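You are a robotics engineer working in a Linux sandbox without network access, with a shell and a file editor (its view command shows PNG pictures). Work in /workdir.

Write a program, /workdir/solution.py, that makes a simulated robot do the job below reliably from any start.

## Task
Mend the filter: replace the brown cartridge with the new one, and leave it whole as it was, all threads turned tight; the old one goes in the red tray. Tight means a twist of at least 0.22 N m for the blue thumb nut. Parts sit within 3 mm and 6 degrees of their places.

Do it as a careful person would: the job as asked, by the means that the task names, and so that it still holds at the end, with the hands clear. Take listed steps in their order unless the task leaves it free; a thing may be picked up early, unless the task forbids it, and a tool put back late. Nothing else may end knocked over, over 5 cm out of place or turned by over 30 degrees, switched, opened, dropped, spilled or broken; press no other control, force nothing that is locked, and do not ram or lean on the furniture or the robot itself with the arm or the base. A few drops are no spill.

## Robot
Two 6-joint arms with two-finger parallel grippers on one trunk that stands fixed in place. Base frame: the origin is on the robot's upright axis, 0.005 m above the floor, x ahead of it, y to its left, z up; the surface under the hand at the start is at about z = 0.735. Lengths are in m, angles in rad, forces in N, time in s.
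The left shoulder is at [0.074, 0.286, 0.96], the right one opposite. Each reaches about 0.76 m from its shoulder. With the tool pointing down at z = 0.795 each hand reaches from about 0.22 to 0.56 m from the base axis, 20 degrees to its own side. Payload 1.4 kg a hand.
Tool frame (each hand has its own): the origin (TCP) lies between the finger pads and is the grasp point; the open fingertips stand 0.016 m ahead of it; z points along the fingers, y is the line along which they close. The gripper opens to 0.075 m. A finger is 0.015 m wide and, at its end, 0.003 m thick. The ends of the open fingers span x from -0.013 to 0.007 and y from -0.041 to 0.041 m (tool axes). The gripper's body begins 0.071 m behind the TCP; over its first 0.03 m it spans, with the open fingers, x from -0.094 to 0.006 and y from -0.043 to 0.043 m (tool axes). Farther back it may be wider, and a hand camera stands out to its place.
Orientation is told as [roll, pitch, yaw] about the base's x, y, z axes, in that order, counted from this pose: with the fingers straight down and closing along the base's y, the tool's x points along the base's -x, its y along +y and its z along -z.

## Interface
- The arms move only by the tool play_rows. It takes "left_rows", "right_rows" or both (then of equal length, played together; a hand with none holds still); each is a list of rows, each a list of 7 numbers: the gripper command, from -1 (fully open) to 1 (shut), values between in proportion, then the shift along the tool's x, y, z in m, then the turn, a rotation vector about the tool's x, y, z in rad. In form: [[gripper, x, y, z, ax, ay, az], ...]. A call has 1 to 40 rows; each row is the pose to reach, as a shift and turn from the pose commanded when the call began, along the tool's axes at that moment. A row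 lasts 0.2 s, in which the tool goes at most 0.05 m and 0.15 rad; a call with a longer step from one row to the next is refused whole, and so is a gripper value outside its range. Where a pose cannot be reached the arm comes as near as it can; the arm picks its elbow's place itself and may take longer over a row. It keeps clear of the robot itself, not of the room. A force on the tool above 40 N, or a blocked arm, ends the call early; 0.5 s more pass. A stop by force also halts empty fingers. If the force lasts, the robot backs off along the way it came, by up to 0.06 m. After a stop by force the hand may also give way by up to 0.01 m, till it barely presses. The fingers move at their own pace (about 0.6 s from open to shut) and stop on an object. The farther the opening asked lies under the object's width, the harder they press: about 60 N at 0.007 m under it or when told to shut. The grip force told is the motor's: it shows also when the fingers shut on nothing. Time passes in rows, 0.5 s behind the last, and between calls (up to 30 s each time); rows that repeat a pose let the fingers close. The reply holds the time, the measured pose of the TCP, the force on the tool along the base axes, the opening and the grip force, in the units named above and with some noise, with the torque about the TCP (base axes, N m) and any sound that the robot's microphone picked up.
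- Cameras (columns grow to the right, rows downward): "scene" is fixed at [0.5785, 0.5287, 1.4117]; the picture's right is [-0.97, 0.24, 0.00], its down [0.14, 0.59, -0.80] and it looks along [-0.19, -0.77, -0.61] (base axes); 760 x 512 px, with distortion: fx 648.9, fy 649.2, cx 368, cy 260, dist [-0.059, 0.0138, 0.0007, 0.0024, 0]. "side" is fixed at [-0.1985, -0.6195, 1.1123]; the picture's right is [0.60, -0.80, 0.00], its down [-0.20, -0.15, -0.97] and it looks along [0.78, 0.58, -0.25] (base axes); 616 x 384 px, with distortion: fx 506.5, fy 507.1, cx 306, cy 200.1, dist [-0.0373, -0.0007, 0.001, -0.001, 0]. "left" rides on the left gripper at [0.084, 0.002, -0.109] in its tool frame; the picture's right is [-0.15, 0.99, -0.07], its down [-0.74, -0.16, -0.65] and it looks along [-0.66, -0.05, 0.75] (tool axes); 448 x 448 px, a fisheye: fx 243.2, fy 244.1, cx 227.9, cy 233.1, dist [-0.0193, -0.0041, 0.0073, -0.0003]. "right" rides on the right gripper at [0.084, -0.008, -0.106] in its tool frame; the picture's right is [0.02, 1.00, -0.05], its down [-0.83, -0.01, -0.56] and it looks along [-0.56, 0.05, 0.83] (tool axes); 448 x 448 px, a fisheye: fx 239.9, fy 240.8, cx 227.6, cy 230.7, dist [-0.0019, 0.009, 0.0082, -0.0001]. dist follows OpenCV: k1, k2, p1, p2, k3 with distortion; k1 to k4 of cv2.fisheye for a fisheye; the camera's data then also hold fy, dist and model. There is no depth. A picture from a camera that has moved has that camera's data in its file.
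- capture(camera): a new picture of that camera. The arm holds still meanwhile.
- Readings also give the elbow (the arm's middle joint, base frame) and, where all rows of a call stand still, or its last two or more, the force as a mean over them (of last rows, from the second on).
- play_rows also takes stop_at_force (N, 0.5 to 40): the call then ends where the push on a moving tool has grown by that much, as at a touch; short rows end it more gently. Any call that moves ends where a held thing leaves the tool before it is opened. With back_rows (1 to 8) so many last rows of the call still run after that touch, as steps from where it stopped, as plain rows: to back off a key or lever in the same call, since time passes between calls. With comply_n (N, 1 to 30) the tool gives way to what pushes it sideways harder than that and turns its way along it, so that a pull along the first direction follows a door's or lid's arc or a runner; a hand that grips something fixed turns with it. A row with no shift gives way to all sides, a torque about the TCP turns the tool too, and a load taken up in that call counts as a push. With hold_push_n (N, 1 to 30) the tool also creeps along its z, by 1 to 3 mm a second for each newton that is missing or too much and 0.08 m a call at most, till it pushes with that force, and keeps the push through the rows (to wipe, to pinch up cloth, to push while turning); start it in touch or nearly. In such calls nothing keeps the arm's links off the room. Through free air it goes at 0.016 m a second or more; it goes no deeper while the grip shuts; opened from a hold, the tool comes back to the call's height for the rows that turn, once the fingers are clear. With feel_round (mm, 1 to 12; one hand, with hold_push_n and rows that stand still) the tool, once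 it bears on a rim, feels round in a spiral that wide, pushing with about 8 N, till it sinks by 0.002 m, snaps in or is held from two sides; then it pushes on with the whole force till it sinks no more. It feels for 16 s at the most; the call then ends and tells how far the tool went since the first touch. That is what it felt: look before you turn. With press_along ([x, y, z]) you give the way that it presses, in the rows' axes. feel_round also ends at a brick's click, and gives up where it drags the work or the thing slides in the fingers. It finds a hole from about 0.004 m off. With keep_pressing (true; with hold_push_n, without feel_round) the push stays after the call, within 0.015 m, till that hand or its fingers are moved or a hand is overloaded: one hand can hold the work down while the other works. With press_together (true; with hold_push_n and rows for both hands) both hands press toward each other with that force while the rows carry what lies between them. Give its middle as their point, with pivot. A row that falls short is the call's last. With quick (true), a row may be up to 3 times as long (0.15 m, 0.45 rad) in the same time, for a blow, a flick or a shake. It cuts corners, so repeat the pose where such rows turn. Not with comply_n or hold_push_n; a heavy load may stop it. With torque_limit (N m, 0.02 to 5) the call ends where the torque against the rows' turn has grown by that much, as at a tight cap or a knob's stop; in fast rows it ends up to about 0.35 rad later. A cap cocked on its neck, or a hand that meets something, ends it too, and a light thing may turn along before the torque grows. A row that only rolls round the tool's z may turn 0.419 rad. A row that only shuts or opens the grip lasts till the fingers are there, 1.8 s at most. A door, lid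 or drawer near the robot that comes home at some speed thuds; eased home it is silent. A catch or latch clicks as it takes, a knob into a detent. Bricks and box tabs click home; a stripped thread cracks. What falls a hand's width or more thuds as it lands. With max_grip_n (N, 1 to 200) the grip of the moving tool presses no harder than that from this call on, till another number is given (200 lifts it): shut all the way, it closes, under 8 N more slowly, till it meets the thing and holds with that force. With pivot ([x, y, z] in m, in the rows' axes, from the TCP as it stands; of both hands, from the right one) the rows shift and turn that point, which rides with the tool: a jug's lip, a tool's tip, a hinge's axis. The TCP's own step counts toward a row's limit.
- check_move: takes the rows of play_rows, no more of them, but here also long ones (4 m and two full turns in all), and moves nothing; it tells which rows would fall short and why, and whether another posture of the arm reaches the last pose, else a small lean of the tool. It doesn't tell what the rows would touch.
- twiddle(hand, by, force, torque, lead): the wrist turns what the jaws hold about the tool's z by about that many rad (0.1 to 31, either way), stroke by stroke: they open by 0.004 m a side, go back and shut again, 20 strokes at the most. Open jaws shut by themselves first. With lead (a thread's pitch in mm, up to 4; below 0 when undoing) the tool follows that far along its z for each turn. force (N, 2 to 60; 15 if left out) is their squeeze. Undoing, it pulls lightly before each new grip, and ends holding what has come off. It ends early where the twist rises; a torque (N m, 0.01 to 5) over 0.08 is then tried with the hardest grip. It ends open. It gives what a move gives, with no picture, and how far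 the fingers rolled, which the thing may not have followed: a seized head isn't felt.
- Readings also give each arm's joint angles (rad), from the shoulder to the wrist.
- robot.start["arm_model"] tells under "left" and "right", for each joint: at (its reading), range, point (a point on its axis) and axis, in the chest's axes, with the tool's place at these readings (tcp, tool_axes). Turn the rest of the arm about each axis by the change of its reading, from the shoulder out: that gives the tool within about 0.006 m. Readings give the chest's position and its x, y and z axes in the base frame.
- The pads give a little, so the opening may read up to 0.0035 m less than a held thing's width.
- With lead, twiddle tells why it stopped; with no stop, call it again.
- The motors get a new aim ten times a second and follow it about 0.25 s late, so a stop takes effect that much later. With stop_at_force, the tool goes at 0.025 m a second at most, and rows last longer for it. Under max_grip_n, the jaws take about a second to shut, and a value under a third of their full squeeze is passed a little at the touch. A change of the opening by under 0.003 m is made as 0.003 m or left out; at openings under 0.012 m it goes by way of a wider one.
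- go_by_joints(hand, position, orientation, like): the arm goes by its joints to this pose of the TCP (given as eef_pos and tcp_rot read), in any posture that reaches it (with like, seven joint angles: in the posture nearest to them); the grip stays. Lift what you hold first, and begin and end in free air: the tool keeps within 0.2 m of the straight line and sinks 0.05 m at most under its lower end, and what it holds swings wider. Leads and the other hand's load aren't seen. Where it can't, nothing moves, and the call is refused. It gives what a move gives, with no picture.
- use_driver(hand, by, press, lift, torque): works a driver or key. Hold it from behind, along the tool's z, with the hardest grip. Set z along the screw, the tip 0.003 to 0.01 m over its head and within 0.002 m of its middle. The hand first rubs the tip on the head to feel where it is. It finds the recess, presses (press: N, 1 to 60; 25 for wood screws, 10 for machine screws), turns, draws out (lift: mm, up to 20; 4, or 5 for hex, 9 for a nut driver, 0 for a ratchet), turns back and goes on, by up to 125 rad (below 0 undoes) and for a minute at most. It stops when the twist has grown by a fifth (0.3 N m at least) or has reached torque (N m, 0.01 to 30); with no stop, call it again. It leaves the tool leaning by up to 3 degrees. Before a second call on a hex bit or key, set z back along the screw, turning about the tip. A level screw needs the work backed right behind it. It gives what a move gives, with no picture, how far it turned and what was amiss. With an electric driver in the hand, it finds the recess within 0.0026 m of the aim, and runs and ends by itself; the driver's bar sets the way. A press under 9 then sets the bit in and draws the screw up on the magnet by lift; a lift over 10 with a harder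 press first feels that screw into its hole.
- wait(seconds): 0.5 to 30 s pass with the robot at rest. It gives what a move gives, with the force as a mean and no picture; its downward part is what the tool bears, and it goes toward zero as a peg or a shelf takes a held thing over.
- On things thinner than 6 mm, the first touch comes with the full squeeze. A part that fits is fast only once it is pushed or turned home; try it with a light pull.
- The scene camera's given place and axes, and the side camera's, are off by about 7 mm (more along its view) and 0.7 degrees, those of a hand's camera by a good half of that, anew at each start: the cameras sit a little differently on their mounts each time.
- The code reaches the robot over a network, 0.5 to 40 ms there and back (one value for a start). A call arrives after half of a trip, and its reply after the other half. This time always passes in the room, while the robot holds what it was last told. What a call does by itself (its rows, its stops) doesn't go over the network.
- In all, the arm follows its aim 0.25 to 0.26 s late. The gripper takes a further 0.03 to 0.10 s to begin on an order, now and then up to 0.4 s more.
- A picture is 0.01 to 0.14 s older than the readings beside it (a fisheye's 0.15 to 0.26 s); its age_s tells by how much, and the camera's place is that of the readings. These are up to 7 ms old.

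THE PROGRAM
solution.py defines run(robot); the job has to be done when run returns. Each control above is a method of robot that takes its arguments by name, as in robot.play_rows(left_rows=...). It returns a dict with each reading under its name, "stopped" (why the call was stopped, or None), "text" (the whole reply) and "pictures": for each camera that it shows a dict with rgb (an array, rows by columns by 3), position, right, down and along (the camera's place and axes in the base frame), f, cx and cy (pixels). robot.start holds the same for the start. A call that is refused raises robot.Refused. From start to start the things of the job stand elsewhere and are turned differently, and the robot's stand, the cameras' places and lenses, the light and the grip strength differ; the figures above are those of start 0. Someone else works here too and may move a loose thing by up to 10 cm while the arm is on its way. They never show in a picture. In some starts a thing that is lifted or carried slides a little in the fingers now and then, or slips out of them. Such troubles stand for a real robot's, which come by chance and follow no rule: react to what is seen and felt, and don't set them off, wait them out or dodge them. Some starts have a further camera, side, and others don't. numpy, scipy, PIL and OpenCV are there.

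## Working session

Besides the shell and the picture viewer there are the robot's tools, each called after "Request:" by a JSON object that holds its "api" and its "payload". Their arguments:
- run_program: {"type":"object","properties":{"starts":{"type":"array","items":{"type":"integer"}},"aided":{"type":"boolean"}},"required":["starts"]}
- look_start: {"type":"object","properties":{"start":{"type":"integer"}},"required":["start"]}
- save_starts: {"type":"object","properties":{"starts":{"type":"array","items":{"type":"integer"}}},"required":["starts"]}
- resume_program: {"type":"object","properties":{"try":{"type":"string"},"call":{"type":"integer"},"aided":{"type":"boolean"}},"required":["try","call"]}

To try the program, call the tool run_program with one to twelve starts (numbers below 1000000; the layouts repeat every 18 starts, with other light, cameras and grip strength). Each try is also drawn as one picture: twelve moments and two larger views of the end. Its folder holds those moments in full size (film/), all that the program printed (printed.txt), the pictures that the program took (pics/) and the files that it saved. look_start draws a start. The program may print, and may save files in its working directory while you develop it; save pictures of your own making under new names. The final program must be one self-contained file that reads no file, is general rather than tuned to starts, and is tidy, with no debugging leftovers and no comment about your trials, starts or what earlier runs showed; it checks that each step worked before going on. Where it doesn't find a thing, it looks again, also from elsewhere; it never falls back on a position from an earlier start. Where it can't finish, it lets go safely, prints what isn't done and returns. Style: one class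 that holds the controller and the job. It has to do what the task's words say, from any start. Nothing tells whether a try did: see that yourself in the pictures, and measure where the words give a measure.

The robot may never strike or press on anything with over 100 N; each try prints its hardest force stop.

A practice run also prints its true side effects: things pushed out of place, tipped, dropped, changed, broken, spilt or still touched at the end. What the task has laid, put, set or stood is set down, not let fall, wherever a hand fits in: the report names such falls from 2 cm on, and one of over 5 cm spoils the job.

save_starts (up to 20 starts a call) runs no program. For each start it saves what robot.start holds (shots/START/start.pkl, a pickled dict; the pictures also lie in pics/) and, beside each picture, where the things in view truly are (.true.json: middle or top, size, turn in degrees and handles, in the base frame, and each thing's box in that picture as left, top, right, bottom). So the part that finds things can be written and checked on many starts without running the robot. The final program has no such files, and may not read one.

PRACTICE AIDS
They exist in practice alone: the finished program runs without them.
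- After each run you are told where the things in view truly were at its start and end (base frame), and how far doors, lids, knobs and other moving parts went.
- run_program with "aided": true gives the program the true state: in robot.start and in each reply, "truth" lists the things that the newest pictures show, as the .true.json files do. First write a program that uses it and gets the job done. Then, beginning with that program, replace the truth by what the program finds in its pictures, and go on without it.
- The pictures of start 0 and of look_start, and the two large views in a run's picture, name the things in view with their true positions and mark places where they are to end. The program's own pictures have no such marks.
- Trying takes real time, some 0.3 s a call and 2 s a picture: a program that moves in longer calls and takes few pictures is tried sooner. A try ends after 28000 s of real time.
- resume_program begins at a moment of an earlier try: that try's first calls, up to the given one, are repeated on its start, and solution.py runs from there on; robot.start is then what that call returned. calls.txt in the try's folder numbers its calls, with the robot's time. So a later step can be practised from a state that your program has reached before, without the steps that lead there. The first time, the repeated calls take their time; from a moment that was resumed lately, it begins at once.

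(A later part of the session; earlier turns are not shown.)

```bash
cd /workdir && cat dev/build.sh && wc -l src/*.py && cat src/a_core.py
```

```text
#!/bin/bash
cd /workdir; cat src/a_core.py src/b_job.py > solution.py
if [ "$1" != clean ]; then cat dev/tail.py "$@" >> solution.py; fi
python3 -c "import ast;ast.parse(open('solution.py').read())"
  503 src/a_core.py
  901 src/b_job.py
 1404 total
"""Mend the water filter: strip the stack, swap the cartridge, rebuild it and tighten the nut.

Every part is found by fitting its outline to the hand camera's picture. The same fits give the
camera's seat on the gripper and the offsets of the joint readings.
"""
from contextlib import suppress
from itertools import product
from types import SimpleNamespace

import cv2
import numpy as np
from scipy.spatial.transform import Rotation

UP = np.array([0.0, 0.0, 1.0])

# The arms.
SHOULDER = {"left": np.array([0.06, 0.3, 0.96]), "right": np.array([0.06, -0.3, 0.96])}
SHOULDER_OUT, UPPER_ARM, FOREARM, FOREARM_BEND, WRIST_LINK = 0.02, 0.264, 0.2522, 0.2402, 0.074
WRIST = np.array([-0.044, 0.0, -0.1663])
JOINT_LOW = np.array([-2.0, -1.2, 0.5, -1.536, -1.5, -2.06])
JOINT_HIGH = np.array([2.0, 2.0, 3.05, 1.536, 1.5, 2.06])
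PLAY = np.array([0.003, 0.007, 0.005, 0.003, 0.004, 0.003])
FINGER_EDGE = np.array([[-0.0302, 0.0, -0.0167], [-0.0063, 0.0, 0.0158], [0.0056, 0.0, 0.016],
                        [0.0064, 0.0025, 0.016], [0.0066, 0.0072, -0.0114], [0.0068, 0.0189, -0.04]])

# How each material differs from its surroundings, as weights on the logarithms of R, G and B.
WHITE, BLUE, ORANGE, BROWN, BLACK, CLEAR = range(6)
TINT = np.array([[-0.8, 0.0, 1.1], [-0.6, 0.0, 0.6], [1.1, -0.9, 0.0],
                 [0.3, -1.0, 0.0], [-0.5, -0.2, 0.0], [-1.8, -0.4, 2.2]])

# Upright cone pieces: material, x, y, lower radius, lower z, upper radius, upper z.
BASE = [(WHITE, 0, 0, 0.0651, 0.0, 0.0651, 0.0165), (WHITE, 0, 0, 0.0651, 0.0165, 0.056, 0.026)]
BORE = (BLACK, 0, 0, 0.0093, 0.085, 0.0093, 0.0851)
SHAPES = {
    "old cartridge": [(BROWN, 0, 0, 0.0215, 0.0, 0.0215, 0.084), (BROWN, 0, 0, 0.0215, 0.084, 0.0205, 0.085)],
    "new cartridge": [(WHITE, 0, 0, 0.0217, 0.0, 0.0217, 0.084), (WHITE, 0, 0, 0.0217, 0.084, 0.0205, 0.085), BORE],
    "plate": [(ORANGE, 0, 0, 0.0217, 0.0005, 0.0217, 0.0035), (ORANGE, 0, 0, 0.0108, 0.0035, 0.0108, 0.0155)],
    "flask": [(CLEAR, 0, 0, 0.0285, 0.0, 0.0285, 0.102), (CLEAR, 0, 0, 0.0285, 0.102, 0.023, 0.108)],
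    "washer": [(BLACK, 0, 0, 0.014, 0.0005, 0.014, 0.0095)],
    "nut": [(BLUE, 0, 0, 0.0081, 0.0, 0.0081, 0.0142), (BLUE, 0, 0, 0.0124, 0.0142, 0.0124, 0.0255)]
    + [(BLUE, 0.0121 * np.cos(a), 0.0121 * np.sin(a), 0.0049, 0.0142, 0.0049, 0.0255)
       for a in np.arange(6) * np.pi / 3],
}
SEAT = {"old cartridge": 0.026, "new cartridge": 0.026, "plate": 0.111, "flask": 0.026, "washer": 0.134, "nut": 0.144}
ROD_TOP, FILTER_TOP, THREAD_TOP, PITCH = 0.155, 0.176, 0.150, 0.001
CATCH = {"flask": 0.051, "new cartridge": 0.043}
SEATED_WITHIN = {"nut": 0.002, "flask": 0.0065}
SPOUT = np.array([(0.048, 0.07), (0.048, 0.09), (0.048, 0.11), (0.05, 0.13), (0.057, 0.142), (0.067, 0.149),
                  (0.078, 0.15), (0.089, 0.147), (0.1, 0.14), (0.109, 0.128), (0.114, 0.114), (0.116, 0.102)])

# How each part is held: the point of the tool that meets its axis, how high on it, its width and the squeeze.
CARTRIDGE_GRIP = SimpleNamespace(point=np.array([-0.003, 0.0, 0.005]), height=0.074, width=0.0424, squeeze=25)
GRIPS = {
    "old cartridge": CARTRIDGE_GRIP,
    "new cartridge": CARTRIDGE_GRIP,
    "plate": SimpleNamespace(point=np.array([-0.001, 0.0, 0.011]), height=0.014, width=0.021, squeeze=30),
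    "flask": SimpleNamespace(point=np.array([-0.003, 0.0, 0.005]), height=0.092, width=0.0567, squeeze=25),
    "washer": SimpleNamespace(point=np.array([-0.001, 0.0, 0.012]), height=0.008, width=0.027, squeeze=25),
    "nut": SimpleNamespace(point=np.array([-0.002, 0.0, 0.003]), height=0.02, width=0.0297, squeeze=40),
}
# The leans between which the wrist rights a fallen part, facing its top or its foot; for short parts and for tall ones.
QUARTER_TURNS = {False: [(-0.64, 0.8), (0.76, -0.68)], True: [(-0.61, 0.96), (0.72, -0.85)]}
OPEN = 0.075
IN_TRAY = 0.05
ATTEMPTS = 6
# The twist that counts as tight, with a margin for the joints' friction, and the twist that is aimed at.
TIGHT, FIRM = 0.22 + 0.11, 0.4


def spin(vector):
    return Rotation.from_rotvec(vector).as_matrix()


def rotvec(matrix):
    return Rotation.from_matrix(matrix).as_rotvec()


def norm(vectors):
    return np.linalg.norm(vectors, axis=-1)


def unit(vectors):
    return vectors / (norm(vectors)[..., None] + 1e-12)


def wrap(angle, period=2 * np.pi):
    return (angle + period / 2) % period - period / 2


def bearing(vector):
    return np.arctan2(vector[1], vector[0])


def heading(angle):
    return np.array([np.cos(angle), np.sin(angle), 0.0])


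def attitude(yaw, lean):
    """Tool axes with level jaws, facing along yaw, the fingers leaning that way from straight down."""
    return spin(yaw * UP) @ spin([0.0, np.pi - lean, 0.0])


def joints_for(side, position, axes):
    """Joint angles for a tool pose; the arm is stretched toward one that is too far."""
    wrist = position + axes @ WRIST - SHOULDER[side]
    swing = bearing(wrist)
    local = spin(-swing * UP) @ axes
    pitch = np.arctan2(local[0, 2], local[2, 2]) % (2 * np.pi)
    out = norm(wrist[:2]) - SHOULDER_OUT - WRIST_LINK * np.sin(pitch)
    rise = wrist[2] - WRIST_LINK * np.cos(pitch)
    span = np.hypot(out, rise)
    elbow = np.arccos(np.clip((span**2 - UPPER_ARM**2 - FOREARM**2) / (2 * UPPER_ARM * FOREARM), -1, 1))
    lift = np.arctan2(out, rise) - np.arctan2(FOREARM * np.sin(elbow), UPPER_ARM + FOREARM * np.cos(elbow))
    return np.array([swing, lift, elbow + FOREARM_BEND, pitch - lift - elbow - FOREARM_BEND,
                     np.arcsin(local[1, 2]), np.arctan2(-local[1, 0], local[1, 1])])


def pose_for(side, angles):
    """Tool position and axes at these joint angles, and the Jacobian (shift over turn)."""
    swing = spin(angles[0] * UP)
    pitch = angles[1:4].sum()
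    slopes = np.array([np.pi / 2, angles[1], angles[1] + angles[2] - FOREARM_BEND, pitch, pitch - np.pi / 2])
    ways = np.c_[np.sin(slopes), 0 * slopes, np.cos(slopes)] @ swing.T
    links = ways * np.array([SHOULDER_OUT, UPPER_ARM, FOREARM, WRIST_LINK, 0.0])[:, None]
    hubs = SHOULDER[side] + np.vstack([np.zeros(3), np.cumsum(links, axis=0)])
    axes = swing @ spin([0.0, pitch, 0.0]) @ spin([-angles[4], 0.0, 0.0]) @ spin(-angles[5] * UP)
    position = hubs[-1] - axes @ WRIST
    pins = np.array([UP, swing[:, 1], swing[:, 1], swing[:, 1], ways[4], -axes[:, 2]])
    return position, axes, np.vstack([np.cross(pins, position - hubs).T, pins.T])


def stack_shape(stack):
    """The base with these parts on its rod, each at its height; the flask is too faint to count."""
    pieces = [np.array(SHAPES[name]) + [0, 0, 0, 0, high, 0, high] for name, high in stack.items() if name != "flask"]
    return np.vstack([BASE] + pieces)


def length_of(name):
    return SHAPES[name][-1][6]


def is_tall(name):
    return length_of(name) > 0.05


def middle_of(name, part):
    return part.position + length_of(name) / 2 * part.axes[:, 2]


def is_upright(axes):
    return axes[2, 2] > 0.8


def is_lying(axes):
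    return abs(axes[2, 2]) < 0.8


def foot_height(name, axes):
    """How high over the table the foot of a part is when it rests with these axes."""
    rims = np.array(SHAPES[name])[:, 3:].reshape(-1, 2)
    return max(rims @ [norm(axes[:2, 2]), -axes[2, 2]])


def resting_poses(name):
    """The ways in which a part may come to rest: its axes, and its foot from the point of the table under its middle."""
    ways = [np.eye(3)] + [spin([0.0, np.pi, 0.0])] * (name in ("nut", "plate"))
    for yaw in np.radians(np.arange(0, {"nut": 360, "plate": 0}.get(name, 180), 15)):
        ways.append(spin(yaw * UP) @ spin([0.0, 1.1 if name == "nut" else np.pi / 2, 0.0]) @ spin(np.pi / 6 * UP))
    return [(axes, np.r_[-length_of(name) / 2 * axes[:2, 2], foot_height(name, axes)]) for axes in ways]


def grip_yaws(name, axes):
    """The yaws at which the jaws close squarely on a part with these axes; None where any will do."""
    if is_lying(axes):
        return bearing(axes[:, 2]) + np.array([0.0, np.pi])
    return bearing(axes[:, 0]) + np.arange(6) * np.pi / 3 if name == "nut" else None


def as_if_upright(name, part):
    """The foot of an upright part that would be gripped at the same place as this one."""
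    if is_upright(part.axes):
        return part.position
    grip, table = GRIPS[name], part.position[2] - foot_height(name, part.axes)
    hold = part.position + grip.height * part.axes[:, 2]
    return np.r_[hold[:2], max(hold[2], table + 0.019 - grip.point[2]) - grip.height]


def cast(shape, eye, rays):
    """Where along each ray it enters each piece; infinite for a miss."""
    _, x, y, low_r, low_z, top_r, top_z = np.asarray(shape, float).T
    dx, dy, dz = (rays[:, [i]] for i in range(3))
    dz = np.where(abs(dz) < 1e-9, 1e-9, dz)
    near, far = np.sort([(low_z - eye[2]) / dz, (top_z - eye[2]) / dz], axis=0)
    slope = (top_r - low_r) / (top_z - low_z)
    radius, x, y = low_r + slope * (eye[2] - low_z), eye[0] - x, eye[1] - y
    a, b, c = dx**2 + dy**2 - (slope * dz) ** 2, x * dx + y * dy - radius * slope * dz, x**2 + y**2 - radius**2
    root = b * b - a * c
    wall = (-b - np.sqrt(np.maximum(root, 0))) / a
    through_wall = (root > 0) & (wall >= near) & (wall <= far)
    return np.where((a * near + 2 * b) * near + c <= 0, near, np.where(through_wall, wall, np.inf))


def outline(shape, eye, focal):
    """Points where a material ends as seen from eye, their outward steps of one pixel, and that material."""
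    shape = np.asarray(shape, float)
    points, tangents, owners = [], [], []
    for index, (material, x, y, low_r, low_z, top_r, top_z) in enumerate(shape):
        pixel = norm(eye - [x, y, top_z]) / focal
        count = int(np.clip(np.pi * low_r / pixel, 10, 80))
        ring = np.exp(2j * np.pi * np.arange(count) / count)
        for radius, z in ((low_r, low_z), (top_r, top_z)):
            points.append(np.c_[x + radius * ring.real, y + radius * ring.imag, np.full(count, z)])
            tangents.append(np.c_[-ring.imag, ring.real, np.zeros(count)])
        away = eye[:2] - [x, y]
        radius = low_r + (top_r - low_r) / (top_z - low_z) * (eye[2] - low_z)
        half = np.arccos(np.clip(radius / (norm(away) + 1e-9), -1, 1))
        steps = int((top_z - low_z) / pixel / (1.5 if material == CLEAR else 4))
        for angle in bearing(away) + np.array([half, -half]):
            start, end = [x, y, low_z] + low_r * heading(angle), [x, y, top_z] + top_r * heading(angle)
            points.append(start + (np.arange(steps)[:, None] + 0.5) / max(steps, 1) * (end - start))
            tangents.append(np.tile(end - start, (steps, 1)))
        owners += [index] * (2 * count + 2 * steps)
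    points, owners = np.vstack(points), np.array(owners)
    rays = points - eye
    normals = unit(np.cross(rays, np.vstack(tangents))) * norm(rays)[:, None] / focal
    depth = np.array([cast(shape, eye, rays + side * normals) for side in (0.15, -0.15)])
    own = np.isfinite(depth[:, np.arange(len(points)), owners])
    alike = np.isfinite(depth.min(axis=2)) & (shape[depth.argmin(axis=2), 0] == shape[owners, 0])
    keep = (own[0] != own[1]) & (own == alike).all(axis=0)
    normals[own[0]] *= -1
    return points[keep], normals[keep], shape[owners[keep], 0].astype(int)


def finger_outline(width, eye, focal):
    """The same for the two fingers, in the tool's frame."""
    points, normals = [], []
    for side in (1, -1):
        corners = (FINGER_EDGE + [0, width / 2, 0]) * [1, side, 1]
        for start, end in zip(corners, corners[1:]):
            line = start + np.linspace(0.15, 0.85, 8)[:, None] * (end - start)
            points.append(line)
            normals.append(side * unit(np.cross(end - start, line - eye)) * norm(line - eye)[:, None] / focal)
    points = np.vstack(points)
    return points, np.vstack(normals), np.full(len(points), BLACK)


def flask_outline(eye, focal):
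    """The same for the flask, of which only the mouth and the two faces of the far shoulder are sharp."""
    bend = np.array([0.021, 0.101])
    outward = unit(np.array([eye[2] - bend[1], norm(eye[:2]) + bend[0]]))
    points, normals = [], []
    for radius, z, half, side, count in ((0.0283, 0, 0, 1, 26), (0.025, 0, np.pi, -1, 30),
                                         (*bend + 0.004 * outward, np.pi, 1, 10), (*bend + 0.0068 * outward, np.pi, 1, 30)):
        out = np.array([heading(bearing(eye) + half + angle) for angle in np.linspace(-0.95, 0.95, count)])
        points.append(radius * out + z * UP)
        normals.append(side * unit(np.cross(points[-1] - eye, np.cross(UP, out))) * norm(points[-1] - eye)[:, None] / focal)
    points = np.vstack(points)
    return points, np.vstack(normals), np.full(len(points), CLEAR)


def make_view(picture):
    """A hand camera's picture, made ready for measuring."""
    rgb = cv2.GaussianBlur(np.asarray(picture["rgb"], np.float32), (0, 0), 0.6)
    left, _, right = np.linalg.svd(np.array([picture["right"], picture["down"], picture["along"]], float).T)
    clear = cv2.erode((rgb.max(axis=2) > 8).astype(np.float32), np.ones((7, 7)), borderValue=0)
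    return SimpleNamespace(
        rgb=rgb, log=np.log(rgb + 12), clear=clear, eye=np.array(picture["position"], float), axes=left @ right,
        focal=np.array([picture["f"], picture.get("fy", picture["f"])]),
        centre=np.array([picture["cx"], picture["cy"]]), bend=np.r_[picture["dist"][3::-1], 1.0])


def project(view, points):
    local = (points - view.eye) @ view.axes
    off_axis = norm(local[..., :2]) + 1e-12
    angle = np.minimum(np.arctan2(off_axis, local[..., 2]), 1.4)
    return local[..., :2] * (angle * np.polyval(view.bend, angle**2) / off_axis)[..., None] * view.focal + view.centre


def sample(image, pixels):
    grid = np.asarray(pixels, np.float32).reshape(len(pixels), -1, 2)
    values = cv2.remap(image, grid, None, cv2.INTER_LINEAR, borderMode=cv2.BORDER_REPLICATE)
    return values.reshape(pixels.shape[:-1] + image.shape[2:])


def hide_gripper(view, position, axes, width):
    """Marks the pixels that show the gripper as not to be measured."""
    root = np.array([[-0.09, 0, -0.06], [0.005, 0, -0.06], [0.005, 0.028, -0.06]])
    hulls = [(hull + [0, width / 2, 0]) * [1, side, 1] for side in (1, -1)
             for hull in (FINGER_EDGE[:5], np.vstack([FINGER_EDGE[[0, 1, 4, 5]], root]))]
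    hulls.append(np.array([(x, y, z) for x in (0.006, -0.094) for y in (-0.06, 0.06) for z in (-0.058, -0.1)]))
    mask = np.zeros(view.clear.shape, np.uint8)
    for hull in hulls:
        cv2.fillConvexPoly(mask, cv2.convexHull(project(view, position + hull @ axes.T).round().astype(np.int32)), 1)
    mask[int(0.82 * len(mask)):] = 1
    view.clear[cv2.dilate(mask, cv2.getStructuringElement(cv2.MORPH_ELLIPSE, (7, 7))) > 0] = 0


def edge_offsets(view, pixels, normals, tints, reach):
    """For each outline point, how far outward the nearest edge of the right colours lies, and its contrast."""
    steps = np.arange(-reach - 1, reach + 1.01, 0.25)
    line = pixels[:, None] + steps[None, :, None] * normals[:, None]
    rgb, steps = sample(view.rgb, line), steps[4:-4]
    fall = (rgb[:, :-8] - rgb[:, 8:]) / (rgb.mean(axis=1, keepdims=True) + 12)
    response = np.einsum("ijk,ik->ij", fall, tints)
    best = (response * (1 - 0.3 * (steps / max(reach, 4)) ** 2)).argmax(axis=1)
    peak = response[np.arange(len(best)), best]
    weight = np.maximum(response - 0.6 * peak[:, None], 0) * (abs(steps - steps[best, None]) < 1.6) + 1e-9
    inside = (best > 0) & (best < len(steps) - 1)
    return (weight * steps).sum(axis=1) / weight.sum(axis=1), np.where(inside, peak, 0)


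def trace(view, shape, position, axes):
    """A shape's outline in a view: points, pixels, outward normals and materials. A number stands for the fingers."""
    eye, focal = (view.eye - position) @ axes, view.focal[0]
    if shape is SHAPES["flask"] and is_upright(axes):
        points, steps, materials = flask_outline(eye, focal)
    else:
        points, steps, materials = (finger_outline if np.isscalar(shape) else outline)(shape, eye, focal)
    points = position + points @ axes.T
    pixels = project(view, points)
    return points, pixels, unit(project(view, points + steps @ axes.T) - pixels), materials


def hide_shape(view, shape, position, axes):
    """Marks the pixels that show this shape as not to be measured."""
    hull = cv2.convexHull(trace(view, shape, position, axes)[1].round().astype(np.int32))
    cv2.fillConvexPoly(view.clear, hull, 0)
    cv2.polylines(view.clear, [hull], True, 0, 5)


def align(view, shape, position, axes, spread, reaches=(5, 3, 2, 2), usable=None):
    """Refines a pose, whose covariance (shift, turn) is spread, until the outline lies on the picture's edges."""
    prior = np.linalg.inv(spread)
    fit = SimpleNamespace(position=position, axes=axes, quality=0.0, knowledge=np.zeros((6, 6)))
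    for reach in reaches:
        points, pixels, normals, materials = trace(view, shape, fit.position, fit.axes)
        seen = sample(view.clear, pixels) > 0.9
        if usable:
            seen &= usable(points, materials)
        if seen.sum() < 10:
            fit.quality = 0.0
            return fit
        points, pixels, normals, materials = points[seen], pixels[seen], normals[seen], materials[seen]
        offsets, contrast = edge_offsets(view, pixels, normals, TINT[materials], reach)
        slopes = ((project(view, points + 1e-5 * np.eye(3)[:, None]) - pixels) * normals).sum(axis=2).T / 1e-5
        slopes = np.c_[slopes, np.cross(points - fit.position, slopes)]
        pull = prior @ np.r_[position - fit.position, rotvec(axes @ fit.axes.T)]
        step = np.zeros(6)
        for tolerance in (0.6, 0.4, 0.3, 0.25):
            misfit = (offsets - slopes @ step) / (tolerance * reach)
            weighted = slopes * ((np.clip(contrast / 0.12, 0, 1) / (1 + misfit**2) / (0.25 * reach)) ** 2)[:, None]
            fit.knowledge = slopes.T @ weighted
            step = np.linalg.solve(fit.knowledge + prior, weighted.T @ offsets + pull)
        fit.position, fit.axes = fit.position + step[:3], spin(step[3:]) @ fit.axes
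        fit.pixels, fit.materials = pixels, materials
        fit.matched = (abs(offsets - slopes @ step) < 0.9) & (contrast > 0.05)
        fit.quality = fit.matched.mean()
    return fit


def scan(view, shape, middle, axes, radius):
    """The best place for a shape on the level plane within a square round middle, and its score from 0 to 1."""
    points, pixels, normals, materials = trace(view, shape, middle, axes)
    pick = slice(None, None, max(1, len(points) // 90))
    points, pixels, normals, materials = points[pick], pixels[pick], normals[pick], materials[pick]
    step = max(1.5 * norm(points - view.eye).mean() / view.focal[0], radius / 60)
    ticks = np.linspace(-radius, radius, 2 * int(radius / step) + 3)
    shifts = np.stack(np.meshgrid(ticks, ticks), axis=-1).reshape(-1, 2)
    slopes = (project(view, points + 1e-4 * np.eye(3)[:2, None]) - pixels) / 1e-4
    moved = (pixels[:, None] + shifts @ slopes.transpose(1, 0, 2)).astype(np.float32)
    soft_edged = shape is SHAPES["flask"] and not is_upright(axes)
    normals = (4.0 if soft_edged else 1.7) * normals[:, None].astype(np.float32)
    fall = sample(view.log, moved - normals) - sample(view.log, moved + normals)
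    votes = np.clip(np.einsum("ijk,ik->ij", fall, TINT[materials]) / 0.25, -0.5, 1)
    weights = np.bincount(materials)[materials] ** -0.5
    seen = sample(view.clear, moved) * weights[:, None] / weights.sum()
    scores = (votes * seen).sum(axis=0) / np.maximum(seen.sum(axis=0), 0.7)
    return middle + np.r_[shifts[scores.argmax()], 0], scores.max()


def spread(shift, turn, axes=np.eye(3)):
    """Covariance of a pose from its standard deviations along and about these axes."""
    frame = np.kron(np.eye(2), axes)
    return frame @ np.diag(np.r_[np.ones(3) * shift, np.ones(3) * turn] ** 2) @ frame.T


def search(view, shape, middle, radius, axes=np.eye(3)):
    """Likely places of a shape within radius of middle, the best first, each with its score."""
    count = int(np.ceil(radius / 0.04))
    ticks = (2 * np.arange(count) + 1 - count) * radius / count
    tiles = middle + np.array([(x, y, 0) for x in ticks for y in ticks if np.hypot(x, y) < radius + 0.02])
    tiles = tiles[unit(tiles - view.eye) @ view.axes[:, 2] > 0.5]
    return sorted((scan(view, shape, tile, axes, radius / count) for tile in tiles), key=lambda found: -found[1])


def flask_tint(view, middle, axes):
    """How much clear plastic lies in the line of sight to this cross-section of the flask."""
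    ring = np.array([0.014 * heading(angle) for angle in np.arange(12) * np.pi / 6])
    return np.median(sample(view.log, project(view, middle + ring @ axes.T)) @ TINT[CLEAR])


def level_grid(middle, radius, step):
    ticks = np.arange(-radius, radius + step / 2, step)
    return middle + np.stack([*np.meshgrid(ticks, ticks), np.zeros((len(ticks), len(ticks)))], axis=-1)


def spout_direction(sightings):
    """The direction in which thin streaks follow the spout's curve, from (view, filter fit) pairs."""
    angles = np.radians(np.arange(0, 360, 2))
    knots = np.arange(len(SPOUT))
    out, high = (np.interp(np.arange(0, knots[-1], 0.25), knots, column) for column in SPOUT.T)
    curves = np.array([out[:, None] * heading(angle) + high[:, None] * UP for angle in angles])
    votes, counts = 0.0, 0.5
    for view, fit in sightings:
        pixels = project(view, fit.position + curves @ fit.axes.T)
        across = unit(np.gradient(pixels, axis=1))[..., ::-1] * [1, -1]
        across *= 0.004 * view.focal[0] / norm(fit.position + curves - view.eye)[..., None]
        left, right = (sample(view.log, pixels + 2.5 * side * across) for side in (1, -1))
        inner = np.array([sample(view.log, pixels + side * across) for side in (-0.8, -0.4, 0, 0.4, 0.8)])
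        streak = np.minimum(norm(inner - left), norm(inner - right)).mean(axis=0) - 0.5 * norm(left - right)
        seen = sample(view.clear, pixels)
        votes, counts = votes + seen * np.clip(streak, 0, 0.12), counts + seen
    return angles[np.sqrt(votes / counts).sum(axis=1).argmax()]


def bare_table(views, middle, things):
    """Points of the table round middle, and how far each lies from an edge or from anything that is not bare table."""
    grid = level_grid(middle, 0.45, 0.01)
    near = abs(norm(grid - middle) - 0.12) < 0.03
    votes, slopes, counts = np.zeros(near.shape), np.zeros((2, *grid.shape)), np.full(near.shape, 0.1)
    for view in views:
        pixels = project(view, grid)
        seen, colour = sample(view.clear, pixels) > 0.9, sample(cv2.blur(view.log, (3, 3)), pixels)
        if (seen & near).sum() > 30:
            change = colour - np.median(colour[seen & near], axis=0)
            light = change.mean(axis=2)
            alike = (norm(change - light[..., None]) < 0.11 + 0.15 * abs(light)) & (abs(light) < 0.65)
            votes += seen * np.where(alike, 1.0, -0.8)
            seen = cv2.erode(seen.astype(np.uint8), np.ones((3, 3)))
            slopes += seen[..., None] * np.clip(np.gradient(change - 0.65 * light[..., None], axis=(0, 1)), -0.07, 0.07)
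            counts += seen
    edges = np.hypot(*norm(slopes)) / counts > 0.052
    bare = (votes > 0) & ~edges
    for way in map(heading, np.radians(np.arange(120, 240, 1.5))):
        steps = ((grid @ way - max(things @ way)) / 0.01).clip(0).astype(int)
        square = norm(way[0] * slopes[1] + way[1] * slopes[0]) > 0.97 * np.hypot(*norm(slopes))
        lengths = np.bincount(steps[edges & square & (steps > 11)], minlength=1)
        if lengths.max() > 25:
            bare &= steps < lengths.argmax()
    room = 0.01 * cv2.distanceTransform(np.pad(bare, 1).astype(np.uint8), cv2.DIST_L2, 5)[1:-1, 1:-1]
    patches = cv2.connectedComponents((room > 0.025).astype(np.uint8))[1]
    return grid, room * np.isin(patches, patches[near & (patches > 0)])


def red_tray(view, middle, radius):
    """The middle of the red tray's underside, if the view shows most of it within radius of middle."""
    step = 0.004
    grid = level_grid(middle, radius, step)
    pixels = project(view, grid + 0.022 * UP)
    red, green, blue = np.moveaxis(sample(view.log, pixels), -1, 0)
    seen, redness = sample(view.clear, pixels) > 0.9, red - green
    best, tray = 0.25, None
    for least in (0.3, 0.4, 0.5, 0.6, 0.7):
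        mask = cv2.morphologyEx((seen & (redness > least) & (green - blue < 1.3 * redness)).astype(np.uint8),
                                cv2.MORPH_OPEN, np.ones((3, 3)))
        mask = cv2.morphologyEx(mask, cv2.MORPH_CLOSE, np.ones((9, 9)))
        for patch in cv2.findContours(mask, cv2.RETR_EXTERNAL, cv2.CHAIN_APPROX_SIMPLE)[0]:
            centre, sides, _ = cv2.minAreaRect(patch)
            if min(sides) * step > 0.1 and max(sides) * step < 0.2:
                inside = cv2.fillPoly(np.zeros_like(mask), [patch], 1)
                around = cv2.dilate(inside, np.ones((15, 15))) - inside
                if (seen & (around > 0)).sum() > 0.4 * around.sum():
                    contrast = np.median(redness[seen & (inside > 0)]) - np.median(redness[seen & (around > 0)])
                    merit = contrast * cv2.contourArea(patch) / np.prod(sides)
                    if merit > best:
                        best, tray = merit, grid[0, 0] + step * np.r_[centre, 0]
    return tray


def most_seen(sightings, within):
    """Of (merit, place) pairs, how many agree at most, and the best place among those."""
    counts = [sum(norm(place - other) < within for _, other in sightings) for _, place in sightings]
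    count, (_, place) = max(zip(counts, sightings), key=lambda entry: (entry[0], entry[1][0]))
    return count, place


def gripper_points(width):
    """Points on the outside of the gripper and its camera, in the tool's frame."""
    z = np.linspace(-0.06, 0.016, 14)
    front = np.interp(z, [-0.06, -0.035, -0.017, 0.016], [-0.088, -0.048, -0.03, -0.006])
    thick = np.interp(z, [-0.06, -0.011, 0.016], [0.026, 0.007, 0.003])
    fingers = [np.c_[0.007 + share * (front - 0.007), side * (width / 2 + layer * thick), z]
               for share in np.linspace(0, 1, 7) for layer in (0, 1) for side in (1, -1)]
    body = [(x, y, -0.07) for x in np.linspace(-0.094, 0.006, 9) for y in np.linspace(-0.05, 0.05, 9)]
    wrist = [WRIST * [1, 1, 0] + 0.05 * heading(angle) - depth * UP for angle in range(6) for depth in (0.11, 0.15, 0.19)]
    camera = [(x, y, -0.095) for x in np.linspace(0.02, 0.11, 7) for y in (-0.02, 0.0, 0.02)]
    return np.vstack(fingers + [body, wrist, camera])


def clearance(points, posts):
    """The least gap between these points and upright posts (x, y, radius, top)."""
    sideways = norm(points[:, None, :2] - posts[:, :2]) - posts[:, 2]
    return np.maximum(sideways, points[:, [2]] - posts[:, 3]).min()
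```

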